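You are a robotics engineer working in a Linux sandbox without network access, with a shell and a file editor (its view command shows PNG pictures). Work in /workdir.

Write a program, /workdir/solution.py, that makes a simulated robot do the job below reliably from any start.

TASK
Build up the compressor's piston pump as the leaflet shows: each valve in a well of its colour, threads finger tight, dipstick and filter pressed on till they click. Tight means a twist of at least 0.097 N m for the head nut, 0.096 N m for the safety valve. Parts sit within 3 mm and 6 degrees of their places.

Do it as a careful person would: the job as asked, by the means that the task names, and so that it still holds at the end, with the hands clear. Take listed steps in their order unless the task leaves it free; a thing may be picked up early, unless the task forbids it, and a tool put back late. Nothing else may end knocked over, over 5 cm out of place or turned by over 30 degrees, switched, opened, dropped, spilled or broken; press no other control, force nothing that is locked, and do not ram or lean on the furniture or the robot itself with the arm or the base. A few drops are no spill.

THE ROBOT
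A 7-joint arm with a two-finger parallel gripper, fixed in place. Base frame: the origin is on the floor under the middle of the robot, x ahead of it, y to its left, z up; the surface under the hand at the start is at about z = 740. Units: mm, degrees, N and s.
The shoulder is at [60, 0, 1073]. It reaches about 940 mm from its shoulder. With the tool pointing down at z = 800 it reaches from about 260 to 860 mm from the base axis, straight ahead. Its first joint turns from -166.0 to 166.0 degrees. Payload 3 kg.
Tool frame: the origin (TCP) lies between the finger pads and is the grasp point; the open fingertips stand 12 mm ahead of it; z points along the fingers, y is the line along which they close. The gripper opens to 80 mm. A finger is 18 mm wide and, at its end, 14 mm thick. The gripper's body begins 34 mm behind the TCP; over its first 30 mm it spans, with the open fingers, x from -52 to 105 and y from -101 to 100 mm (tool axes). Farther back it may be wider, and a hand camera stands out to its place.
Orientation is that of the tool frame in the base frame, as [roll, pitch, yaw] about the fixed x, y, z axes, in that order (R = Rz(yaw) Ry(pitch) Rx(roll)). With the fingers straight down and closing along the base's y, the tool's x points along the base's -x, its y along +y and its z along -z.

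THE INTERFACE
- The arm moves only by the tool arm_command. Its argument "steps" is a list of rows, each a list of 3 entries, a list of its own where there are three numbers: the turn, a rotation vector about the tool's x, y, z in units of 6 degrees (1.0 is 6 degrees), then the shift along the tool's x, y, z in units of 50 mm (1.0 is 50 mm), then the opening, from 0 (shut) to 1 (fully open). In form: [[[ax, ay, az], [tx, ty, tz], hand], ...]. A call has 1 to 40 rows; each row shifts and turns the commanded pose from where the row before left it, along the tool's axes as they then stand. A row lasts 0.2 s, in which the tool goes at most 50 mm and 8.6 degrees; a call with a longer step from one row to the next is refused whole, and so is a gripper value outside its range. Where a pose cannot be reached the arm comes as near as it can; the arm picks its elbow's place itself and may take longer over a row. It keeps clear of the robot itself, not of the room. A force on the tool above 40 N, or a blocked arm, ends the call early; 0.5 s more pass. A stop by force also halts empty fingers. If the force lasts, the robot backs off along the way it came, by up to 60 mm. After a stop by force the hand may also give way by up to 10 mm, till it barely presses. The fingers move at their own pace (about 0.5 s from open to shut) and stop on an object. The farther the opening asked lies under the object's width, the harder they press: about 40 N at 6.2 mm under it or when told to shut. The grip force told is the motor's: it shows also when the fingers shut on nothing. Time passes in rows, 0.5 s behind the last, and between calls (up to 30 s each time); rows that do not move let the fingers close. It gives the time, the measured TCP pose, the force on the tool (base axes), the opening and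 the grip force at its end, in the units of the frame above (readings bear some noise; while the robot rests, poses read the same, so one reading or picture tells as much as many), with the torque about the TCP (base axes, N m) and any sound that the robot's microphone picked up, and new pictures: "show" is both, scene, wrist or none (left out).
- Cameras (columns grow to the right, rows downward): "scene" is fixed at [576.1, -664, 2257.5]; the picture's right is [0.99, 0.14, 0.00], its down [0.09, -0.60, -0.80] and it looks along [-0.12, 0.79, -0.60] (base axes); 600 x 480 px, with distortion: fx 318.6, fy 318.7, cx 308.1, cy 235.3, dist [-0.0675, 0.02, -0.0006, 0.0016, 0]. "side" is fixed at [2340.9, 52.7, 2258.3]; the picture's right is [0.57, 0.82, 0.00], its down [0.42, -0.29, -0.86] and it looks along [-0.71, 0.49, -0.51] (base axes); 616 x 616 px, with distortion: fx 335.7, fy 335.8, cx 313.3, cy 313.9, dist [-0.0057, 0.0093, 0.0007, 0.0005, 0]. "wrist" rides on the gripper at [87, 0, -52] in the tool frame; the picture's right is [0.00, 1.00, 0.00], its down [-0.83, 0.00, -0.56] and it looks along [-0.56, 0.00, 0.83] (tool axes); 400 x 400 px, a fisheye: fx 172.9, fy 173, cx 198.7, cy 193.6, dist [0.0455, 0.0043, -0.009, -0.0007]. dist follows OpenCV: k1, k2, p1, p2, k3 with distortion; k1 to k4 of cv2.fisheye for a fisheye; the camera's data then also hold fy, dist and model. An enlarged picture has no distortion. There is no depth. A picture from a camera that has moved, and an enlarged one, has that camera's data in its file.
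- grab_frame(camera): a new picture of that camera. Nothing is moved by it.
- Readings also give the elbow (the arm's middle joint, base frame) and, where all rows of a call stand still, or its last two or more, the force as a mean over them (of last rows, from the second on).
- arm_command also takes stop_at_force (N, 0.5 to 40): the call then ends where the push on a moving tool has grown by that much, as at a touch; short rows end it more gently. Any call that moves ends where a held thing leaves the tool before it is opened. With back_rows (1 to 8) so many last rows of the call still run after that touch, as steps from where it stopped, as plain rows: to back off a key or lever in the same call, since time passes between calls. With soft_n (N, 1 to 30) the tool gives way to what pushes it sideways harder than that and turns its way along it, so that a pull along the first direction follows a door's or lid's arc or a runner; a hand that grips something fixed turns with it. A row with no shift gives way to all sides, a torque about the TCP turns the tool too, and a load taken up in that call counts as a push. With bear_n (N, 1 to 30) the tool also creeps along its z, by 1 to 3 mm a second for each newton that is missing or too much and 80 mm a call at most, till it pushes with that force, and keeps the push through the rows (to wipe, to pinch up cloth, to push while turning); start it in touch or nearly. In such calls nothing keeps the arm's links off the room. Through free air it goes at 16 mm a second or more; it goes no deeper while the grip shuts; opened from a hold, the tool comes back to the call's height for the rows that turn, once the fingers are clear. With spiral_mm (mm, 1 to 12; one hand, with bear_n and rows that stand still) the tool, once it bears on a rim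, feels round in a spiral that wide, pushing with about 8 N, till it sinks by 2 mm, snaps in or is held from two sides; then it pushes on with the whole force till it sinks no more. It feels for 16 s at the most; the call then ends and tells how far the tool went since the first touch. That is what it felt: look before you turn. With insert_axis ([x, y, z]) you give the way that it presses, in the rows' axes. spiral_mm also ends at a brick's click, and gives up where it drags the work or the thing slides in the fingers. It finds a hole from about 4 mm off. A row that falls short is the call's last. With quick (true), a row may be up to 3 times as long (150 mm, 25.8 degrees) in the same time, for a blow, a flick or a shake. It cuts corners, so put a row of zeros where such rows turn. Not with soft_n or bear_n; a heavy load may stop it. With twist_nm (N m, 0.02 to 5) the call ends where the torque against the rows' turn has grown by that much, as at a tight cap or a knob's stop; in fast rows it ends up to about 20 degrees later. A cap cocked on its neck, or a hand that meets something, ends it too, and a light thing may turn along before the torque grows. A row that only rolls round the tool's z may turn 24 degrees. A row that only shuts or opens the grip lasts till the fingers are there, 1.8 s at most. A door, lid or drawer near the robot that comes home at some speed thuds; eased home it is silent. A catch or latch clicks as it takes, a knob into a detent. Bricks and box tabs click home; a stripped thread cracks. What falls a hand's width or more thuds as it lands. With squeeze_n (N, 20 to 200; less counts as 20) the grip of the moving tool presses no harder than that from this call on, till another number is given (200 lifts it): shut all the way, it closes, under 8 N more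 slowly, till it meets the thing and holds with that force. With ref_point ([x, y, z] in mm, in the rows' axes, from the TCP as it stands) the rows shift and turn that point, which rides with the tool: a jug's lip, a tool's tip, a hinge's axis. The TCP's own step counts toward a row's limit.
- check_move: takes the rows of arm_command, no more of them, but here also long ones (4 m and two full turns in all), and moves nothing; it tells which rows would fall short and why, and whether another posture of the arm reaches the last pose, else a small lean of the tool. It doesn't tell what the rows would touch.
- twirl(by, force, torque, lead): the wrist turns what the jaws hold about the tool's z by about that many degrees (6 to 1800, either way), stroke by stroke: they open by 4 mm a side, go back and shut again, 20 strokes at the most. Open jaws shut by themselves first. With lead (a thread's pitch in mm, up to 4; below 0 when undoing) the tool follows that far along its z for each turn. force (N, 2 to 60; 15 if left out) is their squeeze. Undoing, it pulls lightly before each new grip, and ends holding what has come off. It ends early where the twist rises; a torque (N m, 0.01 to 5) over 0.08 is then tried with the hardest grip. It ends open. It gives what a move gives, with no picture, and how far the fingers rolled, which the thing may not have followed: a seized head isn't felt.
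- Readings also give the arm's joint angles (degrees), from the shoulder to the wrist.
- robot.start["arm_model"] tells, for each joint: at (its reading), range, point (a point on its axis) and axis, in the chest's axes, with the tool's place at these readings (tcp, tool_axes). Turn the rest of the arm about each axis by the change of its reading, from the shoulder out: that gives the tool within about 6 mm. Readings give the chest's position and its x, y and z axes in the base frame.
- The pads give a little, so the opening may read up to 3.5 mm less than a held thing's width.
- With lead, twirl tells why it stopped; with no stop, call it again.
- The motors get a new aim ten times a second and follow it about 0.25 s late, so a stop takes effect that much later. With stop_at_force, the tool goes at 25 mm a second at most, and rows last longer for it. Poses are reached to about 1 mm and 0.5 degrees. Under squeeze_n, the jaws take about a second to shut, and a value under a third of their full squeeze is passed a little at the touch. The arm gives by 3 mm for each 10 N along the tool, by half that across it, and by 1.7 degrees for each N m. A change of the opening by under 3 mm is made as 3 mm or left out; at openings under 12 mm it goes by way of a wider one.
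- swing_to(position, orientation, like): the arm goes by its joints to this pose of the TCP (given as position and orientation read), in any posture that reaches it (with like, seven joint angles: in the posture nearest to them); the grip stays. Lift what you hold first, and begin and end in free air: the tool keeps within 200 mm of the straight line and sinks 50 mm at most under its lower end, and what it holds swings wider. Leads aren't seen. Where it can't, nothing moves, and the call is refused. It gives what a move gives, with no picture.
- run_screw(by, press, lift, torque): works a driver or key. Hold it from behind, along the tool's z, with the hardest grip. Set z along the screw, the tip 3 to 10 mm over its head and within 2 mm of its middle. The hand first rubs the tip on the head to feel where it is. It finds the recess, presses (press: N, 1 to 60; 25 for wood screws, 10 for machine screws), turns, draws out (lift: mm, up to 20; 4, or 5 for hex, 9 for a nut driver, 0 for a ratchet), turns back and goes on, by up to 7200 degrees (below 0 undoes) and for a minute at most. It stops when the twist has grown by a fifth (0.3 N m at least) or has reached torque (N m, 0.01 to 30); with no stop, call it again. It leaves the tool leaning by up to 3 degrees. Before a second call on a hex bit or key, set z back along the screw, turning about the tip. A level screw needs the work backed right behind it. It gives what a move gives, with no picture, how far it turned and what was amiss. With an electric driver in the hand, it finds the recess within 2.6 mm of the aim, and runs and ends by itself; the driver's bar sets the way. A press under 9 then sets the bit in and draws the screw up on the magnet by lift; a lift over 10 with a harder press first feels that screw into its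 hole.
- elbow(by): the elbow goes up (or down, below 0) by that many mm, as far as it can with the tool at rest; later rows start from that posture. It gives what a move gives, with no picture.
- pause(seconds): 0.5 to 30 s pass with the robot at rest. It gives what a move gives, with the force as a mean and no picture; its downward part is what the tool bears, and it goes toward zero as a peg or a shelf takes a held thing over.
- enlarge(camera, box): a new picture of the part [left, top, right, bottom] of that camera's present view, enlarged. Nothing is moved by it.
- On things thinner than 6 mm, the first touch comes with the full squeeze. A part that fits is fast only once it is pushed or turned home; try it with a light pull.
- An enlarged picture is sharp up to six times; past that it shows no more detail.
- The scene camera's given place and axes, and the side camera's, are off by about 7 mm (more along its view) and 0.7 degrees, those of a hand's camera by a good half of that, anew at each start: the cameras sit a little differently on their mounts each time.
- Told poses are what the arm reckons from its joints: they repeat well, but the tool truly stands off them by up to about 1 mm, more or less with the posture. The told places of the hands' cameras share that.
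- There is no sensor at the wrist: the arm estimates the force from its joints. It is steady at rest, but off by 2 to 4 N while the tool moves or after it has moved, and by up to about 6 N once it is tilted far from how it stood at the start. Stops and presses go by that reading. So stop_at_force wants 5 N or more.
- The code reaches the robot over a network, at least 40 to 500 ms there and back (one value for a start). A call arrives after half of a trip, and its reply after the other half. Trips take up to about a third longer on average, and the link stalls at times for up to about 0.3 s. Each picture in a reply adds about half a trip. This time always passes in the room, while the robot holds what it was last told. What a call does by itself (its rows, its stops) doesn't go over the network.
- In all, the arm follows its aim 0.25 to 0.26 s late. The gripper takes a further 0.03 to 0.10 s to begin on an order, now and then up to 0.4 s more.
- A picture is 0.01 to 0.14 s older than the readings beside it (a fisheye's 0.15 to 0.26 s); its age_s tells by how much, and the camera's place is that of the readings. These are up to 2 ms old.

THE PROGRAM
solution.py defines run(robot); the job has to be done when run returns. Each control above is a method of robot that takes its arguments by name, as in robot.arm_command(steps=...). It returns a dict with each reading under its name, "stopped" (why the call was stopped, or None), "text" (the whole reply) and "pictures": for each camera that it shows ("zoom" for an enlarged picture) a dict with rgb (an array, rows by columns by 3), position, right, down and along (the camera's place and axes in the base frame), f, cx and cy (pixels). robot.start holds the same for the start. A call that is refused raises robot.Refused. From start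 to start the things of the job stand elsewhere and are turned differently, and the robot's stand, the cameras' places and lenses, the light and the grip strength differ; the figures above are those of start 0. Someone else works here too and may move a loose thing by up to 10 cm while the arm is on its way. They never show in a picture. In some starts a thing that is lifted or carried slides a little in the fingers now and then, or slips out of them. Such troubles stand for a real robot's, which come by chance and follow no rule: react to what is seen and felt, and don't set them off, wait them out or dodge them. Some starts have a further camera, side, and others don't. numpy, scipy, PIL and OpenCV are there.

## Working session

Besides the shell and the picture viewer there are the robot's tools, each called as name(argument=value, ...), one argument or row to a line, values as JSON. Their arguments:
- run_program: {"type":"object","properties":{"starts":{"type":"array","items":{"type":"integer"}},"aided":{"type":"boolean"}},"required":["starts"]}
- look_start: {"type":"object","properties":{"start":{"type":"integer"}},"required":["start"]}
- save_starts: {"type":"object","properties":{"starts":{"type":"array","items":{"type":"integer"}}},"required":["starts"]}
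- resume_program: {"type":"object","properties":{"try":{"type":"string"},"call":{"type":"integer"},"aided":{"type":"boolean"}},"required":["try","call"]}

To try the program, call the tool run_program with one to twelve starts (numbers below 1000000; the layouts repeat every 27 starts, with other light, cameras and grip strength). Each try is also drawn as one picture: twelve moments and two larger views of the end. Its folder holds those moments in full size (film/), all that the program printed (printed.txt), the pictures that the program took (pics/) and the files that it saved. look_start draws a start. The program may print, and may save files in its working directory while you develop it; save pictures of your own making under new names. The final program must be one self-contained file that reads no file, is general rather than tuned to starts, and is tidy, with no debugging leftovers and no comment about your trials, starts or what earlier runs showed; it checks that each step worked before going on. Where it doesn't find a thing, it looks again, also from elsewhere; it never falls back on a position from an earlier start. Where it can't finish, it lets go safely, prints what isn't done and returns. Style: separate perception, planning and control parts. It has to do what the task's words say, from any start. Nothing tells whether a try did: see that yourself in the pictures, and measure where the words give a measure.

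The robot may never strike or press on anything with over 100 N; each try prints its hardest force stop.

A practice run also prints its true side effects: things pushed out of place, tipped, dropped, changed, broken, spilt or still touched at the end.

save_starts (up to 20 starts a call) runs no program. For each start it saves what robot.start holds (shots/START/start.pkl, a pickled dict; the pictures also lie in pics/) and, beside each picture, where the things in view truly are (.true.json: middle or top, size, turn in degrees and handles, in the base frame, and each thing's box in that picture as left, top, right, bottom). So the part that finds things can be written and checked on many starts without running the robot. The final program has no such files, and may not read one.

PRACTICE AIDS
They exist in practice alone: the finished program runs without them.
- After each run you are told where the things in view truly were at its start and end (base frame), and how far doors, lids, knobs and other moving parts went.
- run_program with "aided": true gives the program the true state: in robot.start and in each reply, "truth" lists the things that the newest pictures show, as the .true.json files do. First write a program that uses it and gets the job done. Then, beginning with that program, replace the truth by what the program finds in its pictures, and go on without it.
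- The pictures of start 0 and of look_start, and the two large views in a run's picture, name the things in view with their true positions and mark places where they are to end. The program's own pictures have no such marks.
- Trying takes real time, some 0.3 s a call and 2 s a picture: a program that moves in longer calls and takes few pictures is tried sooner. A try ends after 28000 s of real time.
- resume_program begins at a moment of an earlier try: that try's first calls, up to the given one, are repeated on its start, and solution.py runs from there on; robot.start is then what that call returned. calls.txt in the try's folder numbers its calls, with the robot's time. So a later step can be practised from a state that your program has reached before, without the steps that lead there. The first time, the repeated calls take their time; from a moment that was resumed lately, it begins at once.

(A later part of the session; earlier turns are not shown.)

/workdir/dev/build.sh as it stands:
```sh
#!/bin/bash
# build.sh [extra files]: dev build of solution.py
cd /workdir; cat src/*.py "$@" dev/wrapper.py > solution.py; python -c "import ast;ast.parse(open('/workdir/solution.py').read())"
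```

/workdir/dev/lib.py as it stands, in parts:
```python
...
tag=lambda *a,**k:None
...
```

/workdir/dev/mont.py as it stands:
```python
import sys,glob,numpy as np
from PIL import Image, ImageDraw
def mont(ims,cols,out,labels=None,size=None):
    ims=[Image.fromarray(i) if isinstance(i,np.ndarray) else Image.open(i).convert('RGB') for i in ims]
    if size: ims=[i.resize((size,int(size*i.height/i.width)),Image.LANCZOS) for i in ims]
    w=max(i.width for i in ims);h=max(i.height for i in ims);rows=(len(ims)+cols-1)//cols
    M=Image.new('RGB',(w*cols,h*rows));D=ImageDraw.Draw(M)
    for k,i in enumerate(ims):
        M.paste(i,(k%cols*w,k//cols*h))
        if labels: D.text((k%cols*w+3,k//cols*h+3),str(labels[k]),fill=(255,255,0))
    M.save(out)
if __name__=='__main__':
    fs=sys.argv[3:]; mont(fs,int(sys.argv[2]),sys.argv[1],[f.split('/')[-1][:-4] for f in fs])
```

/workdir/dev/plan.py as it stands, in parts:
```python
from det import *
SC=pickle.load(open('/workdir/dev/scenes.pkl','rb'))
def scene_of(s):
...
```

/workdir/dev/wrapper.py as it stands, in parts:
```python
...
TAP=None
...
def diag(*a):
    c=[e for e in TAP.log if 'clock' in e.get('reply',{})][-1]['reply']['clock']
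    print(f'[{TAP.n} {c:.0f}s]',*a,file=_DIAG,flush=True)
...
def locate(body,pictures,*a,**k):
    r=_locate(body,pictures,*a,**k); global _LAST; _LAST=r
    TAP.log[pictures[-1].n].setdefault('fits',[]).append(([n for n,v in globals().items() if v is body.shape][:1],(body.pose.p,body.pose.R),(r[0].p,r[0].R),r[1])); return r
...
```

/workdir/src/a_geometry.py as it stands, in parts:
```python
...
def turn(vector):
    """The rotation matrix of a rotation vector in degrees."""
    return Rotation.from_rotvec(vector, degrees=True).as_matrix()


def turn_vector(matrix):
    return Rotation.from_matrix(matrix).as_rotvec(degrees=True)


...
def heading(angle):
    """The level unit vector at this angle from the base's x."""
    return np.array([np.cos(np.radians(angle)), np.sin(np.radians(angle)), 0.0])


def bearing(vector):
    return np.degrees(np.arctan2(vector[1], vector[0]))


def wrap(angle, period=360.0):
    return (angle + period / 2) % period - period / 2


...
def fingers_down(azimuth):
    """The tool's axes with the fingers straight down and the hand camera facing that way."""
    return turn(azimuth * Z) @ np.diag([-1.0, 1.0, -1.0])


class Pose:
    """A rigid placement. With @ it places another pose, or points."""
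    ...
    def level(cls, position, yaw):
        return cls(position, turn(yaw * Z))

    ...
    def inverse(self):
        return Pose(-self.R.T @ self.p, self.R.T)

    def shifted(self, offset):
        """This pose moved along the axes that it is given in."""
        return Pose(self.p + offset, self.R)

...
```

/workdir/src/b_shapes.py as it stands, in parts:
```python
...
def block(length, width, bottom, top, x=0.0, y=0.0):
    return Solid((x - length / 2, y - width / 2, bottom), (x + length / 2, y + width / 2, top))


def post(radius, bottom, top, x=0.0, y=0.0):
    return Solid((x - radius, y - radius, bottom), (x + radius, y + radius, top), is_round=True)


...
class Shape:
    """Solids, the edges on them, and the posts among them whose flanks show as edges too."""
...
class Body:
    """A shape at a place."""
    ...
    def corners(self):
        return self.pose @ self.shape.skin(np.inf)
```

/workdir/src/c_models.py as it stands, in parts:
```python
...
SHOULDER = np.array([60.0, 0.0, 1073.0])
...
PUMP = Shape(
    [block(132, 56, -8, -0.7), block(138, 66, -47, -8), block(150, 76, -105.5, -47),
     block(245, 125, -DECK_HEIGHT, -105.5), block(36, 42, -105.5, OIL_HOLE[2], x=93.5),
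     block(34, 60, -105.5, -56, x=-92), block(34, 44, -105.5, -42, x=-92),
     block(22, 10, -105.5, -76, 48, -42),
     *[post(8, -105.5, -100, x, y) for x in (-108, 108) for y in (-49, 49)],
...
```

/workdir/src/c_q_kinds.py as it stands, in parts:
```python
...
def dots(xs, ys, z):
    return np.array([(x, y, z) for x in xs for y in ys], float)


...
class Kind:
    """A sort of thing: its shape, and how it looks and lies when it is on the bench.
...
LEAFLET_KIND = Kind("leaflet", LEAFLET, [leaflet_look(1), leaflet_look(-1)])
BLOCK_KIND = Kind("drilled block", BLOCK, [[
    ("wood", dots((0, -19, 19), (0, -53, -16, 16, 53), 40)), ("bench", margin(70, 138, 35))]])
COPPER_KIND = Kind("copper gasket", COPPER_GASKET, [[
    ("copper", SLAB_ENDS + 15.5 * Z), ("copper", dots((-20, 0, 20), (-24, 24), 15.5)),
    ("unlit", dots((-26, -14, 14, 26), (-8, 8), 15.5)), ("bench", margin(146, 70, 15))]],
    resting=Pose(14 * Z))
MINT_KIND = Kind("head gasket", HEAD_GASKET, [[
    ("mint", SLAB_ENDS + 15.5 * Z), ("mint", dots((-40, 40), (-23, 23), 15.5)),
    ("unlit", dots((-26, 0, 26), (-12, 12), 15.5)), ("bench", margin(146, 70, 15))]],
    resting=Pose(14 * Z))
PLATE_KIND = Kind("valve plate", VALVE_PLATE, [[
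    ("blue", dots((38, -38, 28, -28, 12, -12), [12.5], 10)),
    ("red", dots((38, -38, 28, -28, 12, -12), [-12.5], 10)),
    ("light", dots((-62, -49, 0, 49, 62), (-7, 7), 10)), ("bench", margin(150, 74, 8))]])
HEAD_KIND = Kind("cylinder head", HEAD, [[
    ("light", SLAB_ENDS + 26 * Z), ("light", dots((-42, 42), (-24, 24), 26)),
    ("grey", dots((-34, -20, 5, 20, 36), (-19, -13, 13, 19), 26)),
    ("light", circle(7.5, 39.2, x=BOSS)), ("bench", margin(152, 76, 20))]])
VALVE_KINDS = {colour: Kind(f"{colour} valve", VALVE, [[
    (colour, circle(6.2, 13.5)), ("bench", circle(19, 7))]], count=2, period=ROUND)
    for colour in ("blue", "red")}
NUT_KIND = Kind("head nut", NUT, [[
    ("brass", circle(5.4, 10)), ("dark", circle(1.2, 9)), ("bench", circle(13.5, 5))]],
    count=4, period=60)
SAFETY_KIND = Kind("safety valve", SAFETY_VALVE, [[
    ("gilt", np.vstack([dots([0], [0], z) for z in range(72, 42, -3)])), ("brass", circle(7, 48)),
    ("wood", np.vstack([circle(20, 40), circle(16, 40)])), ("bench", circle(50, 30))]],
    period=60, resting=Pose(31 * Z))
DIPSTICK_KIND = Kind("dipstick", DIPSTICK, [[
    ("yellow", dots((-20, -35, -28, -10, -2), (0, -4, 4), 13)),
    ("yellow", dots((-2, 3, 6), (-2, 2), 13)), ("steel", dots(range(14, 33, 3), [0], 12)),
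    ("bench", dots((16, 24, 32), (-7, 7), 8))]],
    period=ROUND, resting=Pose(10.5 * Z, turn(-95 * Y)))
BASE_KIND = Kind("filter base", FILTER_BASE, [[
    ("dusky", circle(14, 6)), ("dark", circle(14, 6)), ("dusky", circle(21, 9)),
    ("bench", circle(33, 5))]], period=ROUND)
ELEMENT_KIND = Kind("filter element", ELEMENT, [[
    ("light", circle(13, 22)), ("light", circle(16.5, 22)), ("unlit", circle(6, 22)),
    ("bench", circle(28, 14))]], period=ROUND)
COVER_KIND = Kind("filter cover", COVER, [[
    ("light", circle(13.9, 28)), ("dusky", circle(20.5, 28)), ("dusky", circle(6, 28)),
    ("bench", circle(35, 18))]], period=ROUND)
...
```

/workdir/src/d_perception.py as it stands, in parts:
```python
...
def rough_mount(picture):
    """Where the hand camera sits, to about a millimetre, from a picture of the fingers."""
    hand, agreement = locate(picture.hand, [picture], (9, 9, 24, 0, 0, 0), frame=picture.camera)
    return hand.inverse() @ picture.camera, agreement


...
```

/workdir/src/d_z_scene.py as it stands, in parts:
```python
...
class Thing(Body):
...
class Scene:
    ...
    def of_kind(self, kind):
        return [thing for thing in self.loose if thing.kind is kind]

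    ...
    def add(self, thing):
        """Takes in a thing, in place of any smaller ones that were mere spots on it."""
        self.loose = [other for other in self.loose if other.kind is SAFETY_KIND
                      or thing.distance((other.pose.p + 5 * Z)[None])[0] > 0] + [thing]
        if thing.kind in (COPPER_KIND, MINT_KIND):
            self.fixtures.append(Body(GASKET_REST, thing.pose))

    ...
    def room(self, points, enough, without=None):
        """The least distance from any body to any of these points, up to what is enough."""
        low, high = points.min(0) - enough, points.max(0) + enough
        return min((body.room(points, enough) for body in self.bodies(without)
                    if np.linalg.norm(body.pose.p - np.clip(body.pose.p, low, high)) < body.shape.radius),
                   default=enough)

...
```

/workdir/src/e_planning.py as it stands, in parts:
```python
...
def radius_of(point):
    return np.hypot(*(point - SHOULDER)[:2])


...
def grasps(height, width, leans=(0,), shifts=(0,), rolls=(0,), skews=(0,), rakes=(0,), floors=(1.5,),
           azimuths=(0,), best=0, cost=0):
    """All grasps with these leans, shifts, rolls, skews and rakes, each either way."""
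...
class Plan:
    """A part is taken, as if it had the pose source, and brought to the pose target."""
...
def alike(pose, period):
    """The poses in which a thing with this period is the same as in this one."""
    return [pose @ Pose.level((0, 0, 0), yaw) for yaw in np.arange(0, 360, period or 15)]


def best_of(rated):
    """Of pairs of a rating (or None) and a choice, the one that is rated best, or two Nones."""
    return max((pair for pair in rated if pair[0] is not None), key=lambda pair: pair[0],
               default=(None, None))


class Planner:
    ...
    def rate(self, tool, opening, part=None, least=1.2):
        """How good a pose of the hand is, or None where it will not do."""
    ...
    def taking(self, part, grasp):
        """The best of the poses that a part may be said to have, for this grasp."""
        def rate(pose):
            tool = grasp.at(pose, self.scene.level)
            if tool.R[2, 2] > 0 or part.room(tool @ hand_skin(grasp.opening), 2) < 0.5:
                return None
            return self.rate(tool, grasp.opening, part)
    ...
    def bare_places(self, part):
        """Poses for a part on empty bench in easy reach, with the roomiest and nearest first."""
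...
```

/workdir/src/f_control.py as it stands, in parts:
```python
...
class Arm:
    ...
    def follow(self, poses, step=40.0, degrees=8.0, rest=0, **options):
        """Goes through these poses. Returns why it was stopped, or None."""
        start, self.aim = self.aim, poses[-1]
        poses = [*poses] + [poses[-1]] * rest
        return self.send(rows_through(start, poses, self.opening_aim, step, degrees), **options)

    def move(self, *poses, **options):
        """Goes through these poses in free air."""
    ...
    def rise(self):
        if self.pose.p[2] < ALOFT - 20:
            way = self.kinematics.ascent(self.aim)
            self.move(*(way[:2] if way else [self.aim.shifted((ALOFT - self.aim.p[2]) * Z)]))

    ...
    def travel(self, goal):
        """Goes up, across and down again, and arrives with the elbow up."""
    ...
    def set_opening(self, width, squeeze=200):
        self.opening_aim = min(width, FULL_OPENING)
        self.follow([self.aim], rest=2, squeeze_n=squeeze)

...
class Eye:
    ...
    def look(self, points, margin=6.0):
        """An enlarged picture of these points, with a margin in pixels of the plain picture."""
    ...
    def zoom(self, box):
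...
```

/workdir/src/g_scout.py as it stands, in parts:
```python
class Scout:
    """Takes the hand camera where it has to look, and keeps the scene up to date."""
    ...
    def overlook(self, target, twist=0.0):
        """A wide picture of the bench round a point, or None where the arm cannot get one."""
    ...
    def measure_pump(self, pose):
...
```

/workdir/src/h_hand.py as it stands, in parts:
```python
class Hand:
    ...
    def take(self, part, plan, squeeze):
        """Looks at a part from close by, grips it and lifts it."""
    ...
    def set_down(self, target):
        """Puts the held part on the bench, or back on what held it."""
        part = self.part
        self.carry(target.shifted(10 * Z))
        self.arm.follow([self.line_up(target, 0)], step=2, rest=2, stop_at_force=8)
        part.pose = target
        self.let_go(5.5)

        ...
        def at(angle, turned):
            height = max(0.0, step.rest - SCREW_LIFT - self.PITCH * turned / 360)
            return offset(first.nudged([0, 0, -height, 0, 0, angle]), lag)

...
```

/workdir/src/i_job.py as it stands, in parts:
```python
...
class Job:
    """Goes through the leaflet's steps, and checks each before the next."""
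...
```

View /workdir/view/a.png

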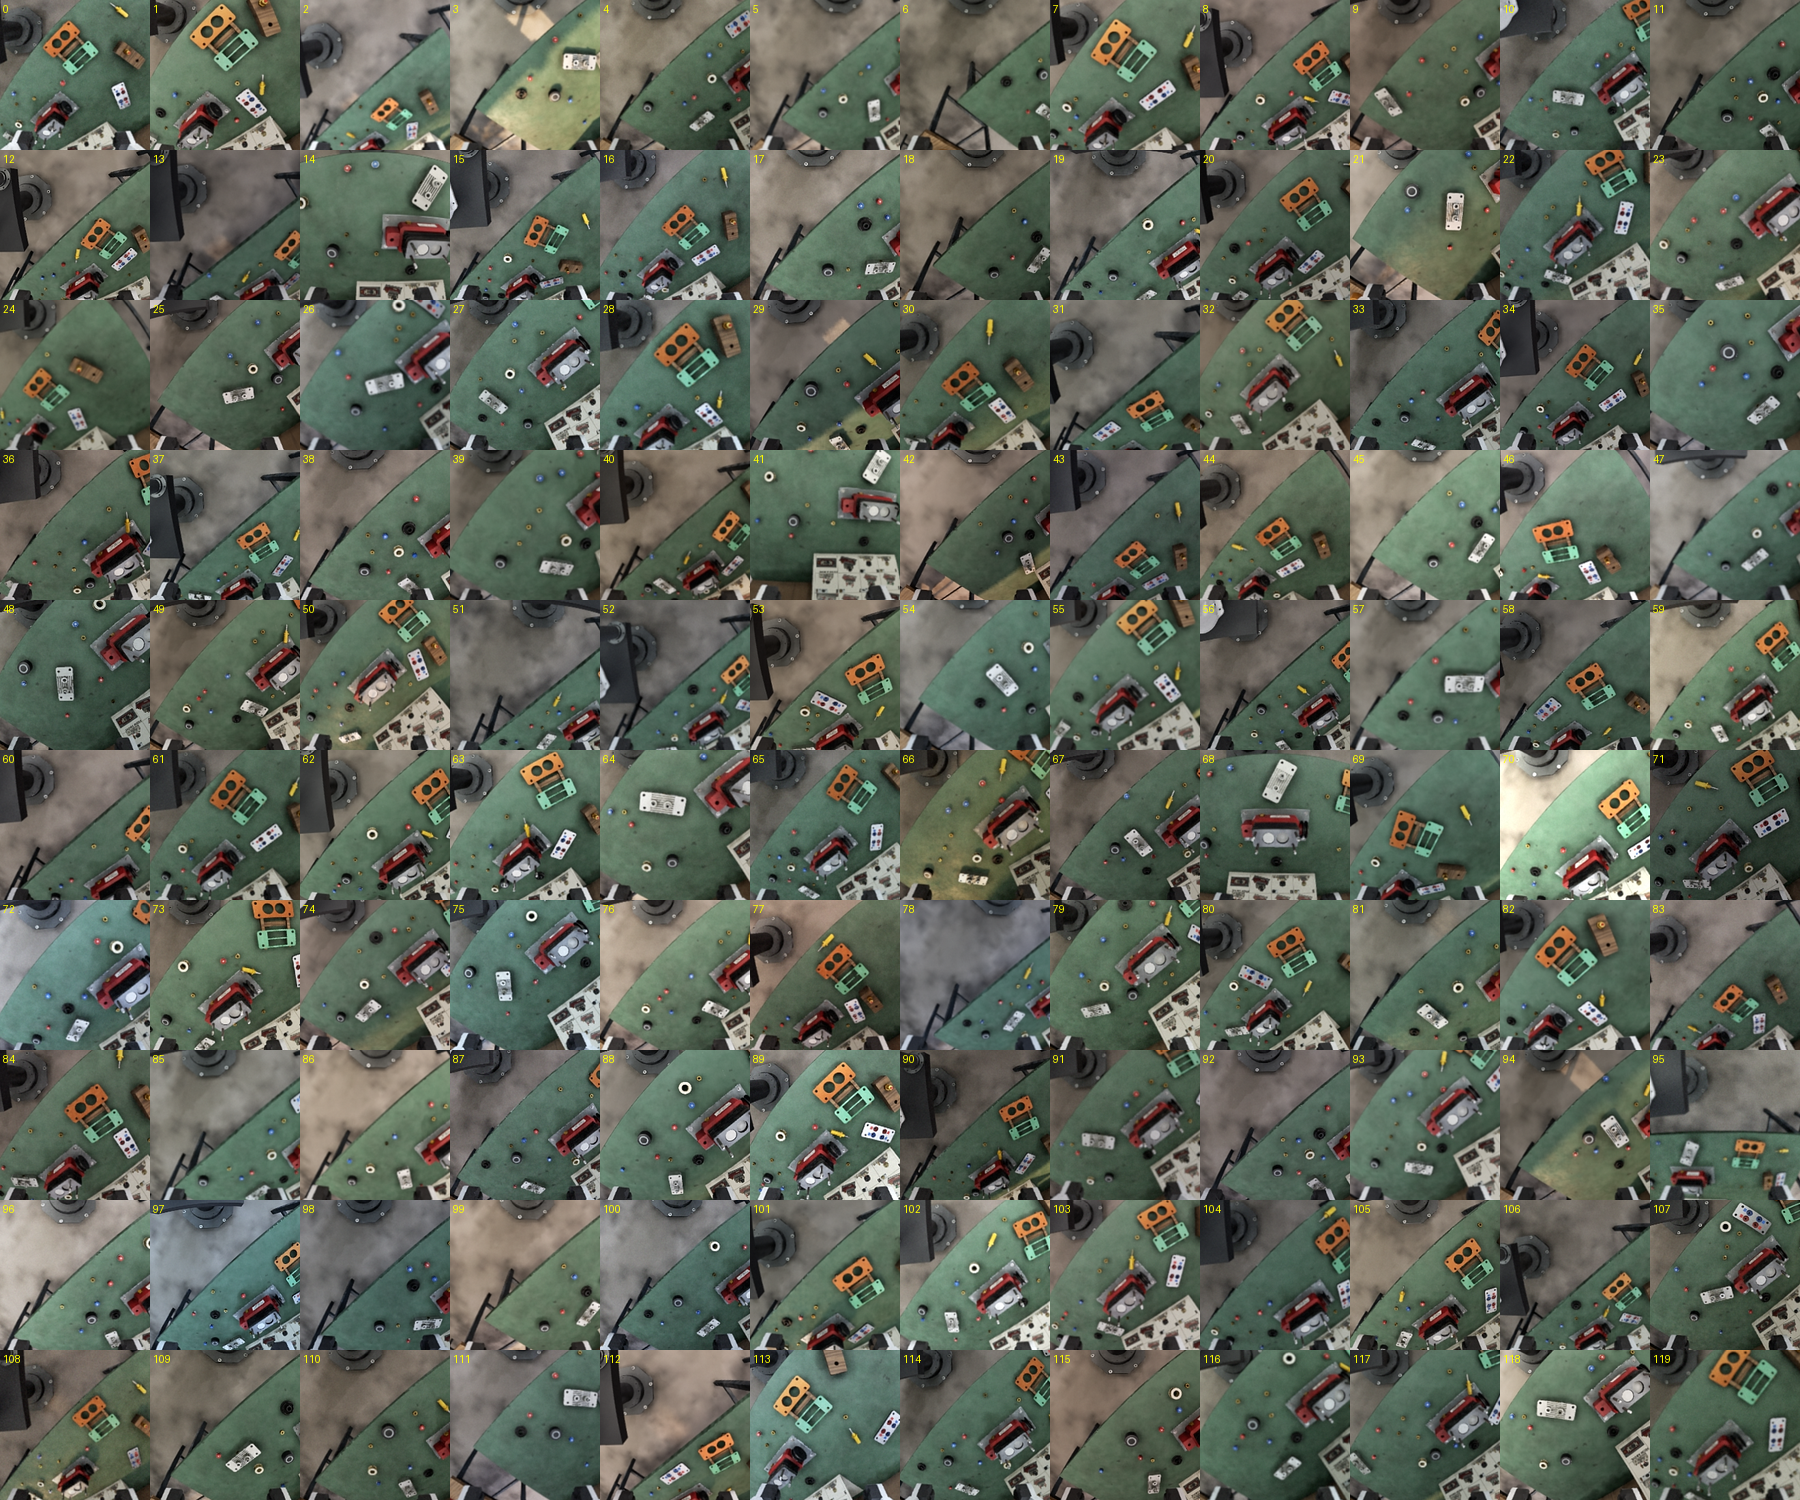

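```bash
cd /workdir/dev && python - <<'EOF'
from lib import *
import json
def T(s):
    d={}
    for f in glob.glob(f'/workdir/shots/{s}/pics/*.true.json'):
        j=json.load(open(f)); j=j if isinstance(j,list) else j.get('things',j)
        for t in j: d[t['name']]=t
    return d
for s in (3,30,57,84,111,14,41,68,95):
    d=T(s); print(s,[(n[:6],np.round(d[n].get('centre',d[n].get('middle'))[:2]).astype(int).tolist()) for n in('copper gasket','valve plate','cylinder head','leaflet') if n in d])
print(T(3)['copper gasket']); print({n for s in range(20) for n in T(s)})
EOF
cat tools.py tr.py
```

```text
3 [('copper', [150, 497]), ('valve ', [290, 664]), ('cylind', [489, 228])]
30 [('copper', [150, 497]), ('valve ', [290, 664]), ('cylind', [489, 228])]
57 [('copper', [150, 497]), ('valve ', [290, 664]), ('cylind', [489, 228])]
84 [('copper', [149, 497]), ('valve ', [290, 664]), ('cylind', [489, 229])]
111 [('copper', [150, 497]), ('valve ', [290, 664]), ('cylind', [489, 228])]
14 [('copper', [311, 494]), ('valve ', [552, 720]), ('cylind', [344, 211])]
41 [('copper', [311, 494]), ('valve ', [553, 720]), ('cylind', [344, 211])]
68 [('copper', [311, 494]), ('valve ', [553, 720]), ('cylind', [344, 211])]
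95 [('copper', [311, 494]), ('valve ', [553, 720]), ('cylind', [344, 211])]
{'name': 'copper gasket', 'centre': [150.0, 497.0, 755.0], 'size': [132.0, 56.0, 2.0], 'yaw': -50.0, 'tilt': 0, 'foot_top_z': [754.0, 755.0], 'box': [339, 275, 391, 309]}
{'pleated element', 'drilled block', 'pump dipstick', 'filter base', 'cylinder head', 'intake valve', 'gasket rest', 'copper gasket', 'valve plate', 'delivery valve', 'safety valve', 'filter cover', 'head gasket', 'head nut'}
import sys,json,pickle,numpy as np,cv2
sys.path.insert(0,'/workdir/dev')
from base0 import *
from mont import mont
from PIL import Image
def loadpic(path):
    d=json.load(open(path[:-4]+'.json')); d={k:(np.array(v) if isinstance(v,list) else v) for k,v in d.items()}; d['rgb']=np.array(Image.open(path).convert('RGB')); return d
def rectify(pic,c,yaw,w,h,res):
    xs=(np.arange(int(w/res))+.5)*res-w/2; ys=h/2-(np.arange(int(h/res))+.5)*res
    X,Y=np.meshgrid(xs,ys); P=np.stack([X.ravel(),Y.ravel(),0*X.ravel()],-1)@Rz(yaw).T+c
    uv=project(pic,P).astype(np.float32).reshape(X.shape+(2,))
    return cv2.remap(pic['rgb'],uv[...,0],uv[...,1],cv2.INTER_CUBIC)
def grid(im,res,step=10):
    im=im.copy(); h,w=im.shape[:2]
    for k in range(-50,51):
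        x=int(round(w/2+k*step/res-.5)); y=int(round(h/2+k*step/res-.5))
        col=(255,255,0) if k%5==0 else (0,255,255)
        if 0<=x<w: im[::4,x]=col
        if 0<=y<h: im[y,::4]=col
    return im
import glob,os
def loadrun(d):
    "log entries with rgb put back"
    log=pickle.load(open(d+'/log.pkl','rb'))
    nums=sorted({int(os.path.basename(f).split('_')[0]) for f in glob.glob(d+'/pics/*.png')})
    es=[e for e in log if 'reply' in e and e['reply'].get('pictures')]
    if len(nums)!=len(es): print('mismatch',len(nums),len(es))
    for k,e in zip(nums,es):
        for c,p in e['reply']['pictures'].items():
            f=f'{d}/pics/{k:03d}_{c}.png'; p['file']=f
            if os.path.exists(f): p['rgb']=np.array(Image.open(f).convert('RGB'))
    return log
from lib import *
import json
def truths(log):
    T=[]
    for e in log:
        for o in e.get('reply',{}).get('truth') or []:
            T=[t for t in T if t['name']!=o['name'] or (o['name'] in('head nut','intake valve','delivery valve') and np.linalg.norm(np.subtract(t['centre'],o['centre']))>8)]+[o]
    return T
def layout(s):
    d=f'/workdir/runs/009_start{s}' if s<9 else f'/workdir/runs/026_start{s}'
    return truths(pickle.load(open(d+'/log.pkl','rb')))
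if __name__=='__main__':
    T=layout(9)
    seen=set()
    for t in T:
        if t['name'] not in seen: print({k:v for k,v in t.items() if k not in('box','boxes')}); seen.add(t['name'])
    for s in range(21): 
        T=layout(s); print(s,len(T),[ (np.round(t['centre']).tolist(),t['yaw']) for t in T if 'leaf' in t['name']],[ (np.round(t['centre']).tolist(),t['yaw']) for t in T if 'pump' in t['name'] and 'dip' not in t['name']])
```

```bash
cd /workdir/dev && python - <<'EOF'
from lib import *
SC=pickle.load(open('scenes.pkl','rb'))
SC[13]['pump']=(np.array([423.,566.6,852]),turn(-45*Z))
out={}
for s,d in SC.items():
    P=Pose(*d['pump']); out[s]=([round(float(v),1) for v in(*P.p[:2],P.yaw)],[(n,[round(float(v),1) for v in(*p,*turn_vector(R))]) for n,p,R in d['things']])
open('table.py','w').write('\nTABLE='+repr(out)+'\n')
EOF
cat > xbase.py <<'EOF'

KN={'copper gasket':COPPER_KIND,'head gasket':MINT_KIND,'valve plate':PLATE_KIND,'cylinder head':HEAD_KIND,'intake valve':VALVE_KINDS['blue'],'delivery valve':VALVE_KINDS['red'],'head nut':NUT_KIND,'safety valve':SAFETY_KIND,'pump dipstick':DIPSTICK_KIND,'filter base':BASE_KIND,'pleated element':ELEMENT_KIND,'filter cover':COVER_KIND,'drilled block':BLOCK_KIND,'leaflet':LEAFLET_KIND}
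NK={v:k for k,v in KN.items()}
def setup(robot):
    "a job with the scene from the table"
    J=Job(robot); T=robot.start['truth']
    lay=max(TABLE,key=lambda s:sum(any(n==t['name'] and np.hypot(v[0]-t['centre'][0],v[1]-t['centre'][1])<4 for n,v in TABLE[s][1]) for t in T))
    (x,y,yaw),things=TABLE[lay]; pose=Pose.level((x,y,852),yaw); sc=J.scene
    p=J.scout.overlook(pose.p); J.eye.mount=rough_mount(J.eye.zoom(Scout.FINGERS))[0]; p.camera=p.tool@J.eye.mount; tag('fingers')
    pose=locate(Body(PUMP,pose),[p],(8,8,3,0,0,3))[0]
    if not J.scout.measure_pump(pose): diag('PUMP FAILED'); sc.pump=Body(PUMP,pose); sc.fixtures.append(sc.pump)
    for n,v in things:
        if n=='leaflet' and abs(wrap(v[5]-yaw))>20: continue
        sc.add(Thing(KN[n].shape,Pose(v[:3],turn(v[3:])),KN[n]))
    sc.is_bare=lambda pts:(lambda q:((abs(q[...,0])<540)&(q[...,1]>-190)&(q[...,1]<200)).all(1))(sc.pump.pose.inverse()@pts)
    J.rng=np.random.default_rng(int(sum(robot.start['pictures']['wrist']['rgb'][100:110,200,0].astype(int))))
    diag('layout',lay); return J
def truth_of(kind,near):
    T=[t for t in TAP.last_truth if t['name']==NK[kind]]
    return min(T,key=lambda t:np.linalg.norm(np.subtract(t['centre'],near)[:2]),default=None)
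def tshort(t): return t and (t['centre'],t['yaw'],t['tilt'])
EOF
cat > x13.py <<'EOF'

def run(robot):
    J=setup(robot); sc,arm,eye,pl,hand,rng=J.scene,J.arm,J.eye,J.planner,J.hand,J.rng
    for x,y in Scout.ROUND_THE_PUMP:
        if J.scout.overlook(sc.pump.pose@(x,y,0)) is not None: tag('survey')
    steps={s.kind:s for s in J.steps}
    def views(kind,at,known):
        "wide picture, then close ones at the true place"
        p=J.scout.overlook(at)
        T=[t for t in TAP.last_truth if t['name']==NK[kind] and all(np.linalg.norm((o.pose.p-t['centre'])[:2])>6 for o in known)]
        t=min(T,key=lambda t:np.linalg.norm(np.subtract(t['centre'],at)[:2]),default=None)
        tag('wide',kind=kind.name,t=t)
        if t is None or t['centre'][2]<700: return None
        c=np.array(t['centre']); box=c+dots((-1,1),(-1,1),0)*max(t['size'])*.7
        eye.look(box,14); tag('zoom',kind=kind.name,t=t); n=0
        for az in bearing(c-SHOULDER)+np.array([0,100,-70,50,160]):
            for h in (70,130,190):
                R=fingers_down(az); tool=Pose(c+h*Z+(h*.68-52)*heading(az),R)
                if pl.rate(tool,80,least=8): arm.travel(tool); eye.look(box,12); tag('close',kind=kind.name,t=t); n+=1; break
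            if n==2: break
        return t
    def pinch(part,t):
        pose=Pose.level((*t['centre'][:2],740),t['yaw'])
        for lean,press in ((0,0),(0,6),(20,3),(35,3)):
            g=grasps(0,56,(lean,),azimuths=(0,180),floors=(0,))
            r,tool=best_of((pl.rate(g_.at(pose,sc.level+3),67,part),g_.at(pose,sc.level+3)) for g_ in g)
            if tool is None: continue
            arm.opening_aim=67; arm.travel(tool.shifted(20*Z)); arm.move(tool,step=4)
            arm.follow([tool.shifted(-8*Z)],step=.5,stop_at_force=5,rest=1); z0=arm.pose.p[2]
            arm.follow([arm.aim.shifted(-press*.3*Z)],rest=2); f=arm.force.copy()
            arm.set_opening(0,20); w=arm.opening; eye.look(pose@dots((-70,70),(-35,35),0)); tag('pinch')
            try: arm.move(arm.aim.shifted(15*Z),step=3)
            except Trouble as e: diag(e)
            eye.look(pose@dots((-70,70),(-35,35),0)); t=truth_of(part.kind,pose.p) or t
            diag('pinch',lean,press,'touch at',round(z0-(tool.p[2]-3),1),'F',f,'w',w,arm.opening,tshort(t))
            if arm.opening>50: arm.follow([arm.aim.shifted(-13*Z)],step=3,rest=1)
            arm.set_opening(67); arm.move(arm.aim.shifted(30*Z)); eye.look(pose@dots((-70,70),(-35,35),0)); t=truth_of(part.kind,pose.p) or t
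            pose=Pose.level((*t['centre'][:2],740),t['yaw'])
        return t
    def drag(part,t,top):
        for opening,force in ((70,6),(70,14)):
            pose=Pose.level((*t['centre'][:2],740),t['yaw'])
            r,tool=best_of((pl.rate(tool,opening,part),tool) for a in(90,-90) for tool in[Pose(pose.p+(top+14)*Z,fingers_down(pose.yaw+a))])
            if tool is None: return t
            r,d=best_of((sc.room(Body(part.shape,pose.shifted(d)).corners(),50,part)*(pl.rate(tool.shifted(d),opening,part) or 0),d) for a in range(0,360,30) for d in[40*heading(a)])
            arm.opening_aim=opening; arm.travel(tool.shifted(20*Z)); arm.move(tool,step=4)
            arm.follow([tool.shifted(-8*Z)],step=.5,stop_at_force=5,rest=1)
            st=arm.follow([Pose(arm.aim.p+d,turn(15*Z)@arm.aim.R)],step=4,rest=2,bear_n=force); arm.aim=arm.pose; f=arm.force.copy()
            arm.move(arm.aim.shifted(30*Z)); eye.look(pose@dots((-70,70),(-35,35),0)); t2=truth_of(part.kind,pose.p) or t
            diag('drag',part.kind.name,force,'wanted',d[:2].round(),15,'got',np.subtract(t2['centre'],t['centre']),t2['yaw']-t['yaw'],'F',f,st); t=t2
        return t
    parts=[p for p in sc.loose if p.kind in steps]; order=[COPPER_KIND,PLATE_KIND]
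    parts.sort(key=lambda p:order.index(p.kind) if p.kind in order else 2+rng.random())
    nuts=0
    for part in parts:
        step=steps[part.kind]; nuts+=part.kind is NUT_KIND
        if part.kind is NUT_KIND and nuts>3: continue
        try:
            plan=None
            for g in sorted(step.fitting,key=lambda g:g.cost)[:40]:
                r,src=pl.taking(part,g)
                if r: plan=Plan(g,src,src); break
            if not plan: continue
            flat=part.kind in order; places=pl.bare_places(part)
            if not places: continue
            place=max(places[:200],key=lambda q:sc.room(Body(part.shape,q).corners(),70,part)+(0 if flat else 40*rng.random())-abs(radius_of(q.p)-580)/10)
            if not flat and rng.random()<.3: place=sc.pump.pose@Pose((rng.uniform(-120,120),rng.choice([-1,1])*rng.uniform(55,75),-112))
            hand.take(part,plan,step.squeeze); h=8 if flat else rng.uniform(60,140)+70*(np.linalg.norm((place.p-sc.pump.pose.p)[:2])<180)
            if flat:
                r,tool=best_of((pl.rate(tool,67,part),tool) for q in alike(place,180) for tool in[q.shifted(h*Z)@hand.held.inverse()])
            else:
                lean=rng.choice([0,25,50,75,90]) if part.kind not in(MINT_KIND,HEAD_KIND) else rng.choice([0,15,30])
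                r,tool=best_of((pl.rate(tool,80,part,15),tool) for a in range(0,360,45) for tool in[Pose((*place.p[:2],740+h+30),fingers_down(a)@turn(lean*Y))])
            if tool is None: hand.set_down(part.pose); continue
            arm.travel(tool); arm.sounds=''; arm.set_opening(75); hand.part=None; known=[o for o in sc.of_kind(part.kind) if o is not part]; sc.loose.remove(part)
            t=views(part.kind,tool.p,known)
            diag('DROP',part.kind.name,'h %.0f'%h,'lean',0 if flat else lean,t and ('off %.0f'%np.linalg.norm((t['centre']-tool.p)[:2]),'z',t['centre'][2],'tilt',t['tilt']),arm.sounds[:30])
            if t and flat and t['tilt']<2:
                if part.kind is COPPER_KIND: t=pinch(part,t)
                t=drag(part,t,1.5 if part.kind is COPPER_KIND else 10)
            if t:
                c=t['centre']; sh=Shape([block(*t['size'][:2],0,2*(c[2]-740))]) if max(t['size'])>100 else Shape([post(max(t['size'])/2+2,0,2*(c[2]-740)+2)])
                sc.loose.append(Thing(sh,Pose.level((*c[:2],740),t['yaw']),Kind('x',sh,[]))); known=None
                if part.kind.count>1: sc.loose[-1].kind=part.kind
        except (Trouble,robot.Refused) as e:
            diag('trouble',part.kind.name,e)
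            try: arm.set_opening(80); hand.part=None; arm.rise()
            except Trouble: return
EOF
cd ..; dev/build.sh dev/table.py dev/xbase.py dev/x13.py
```

```text
(no output)
```

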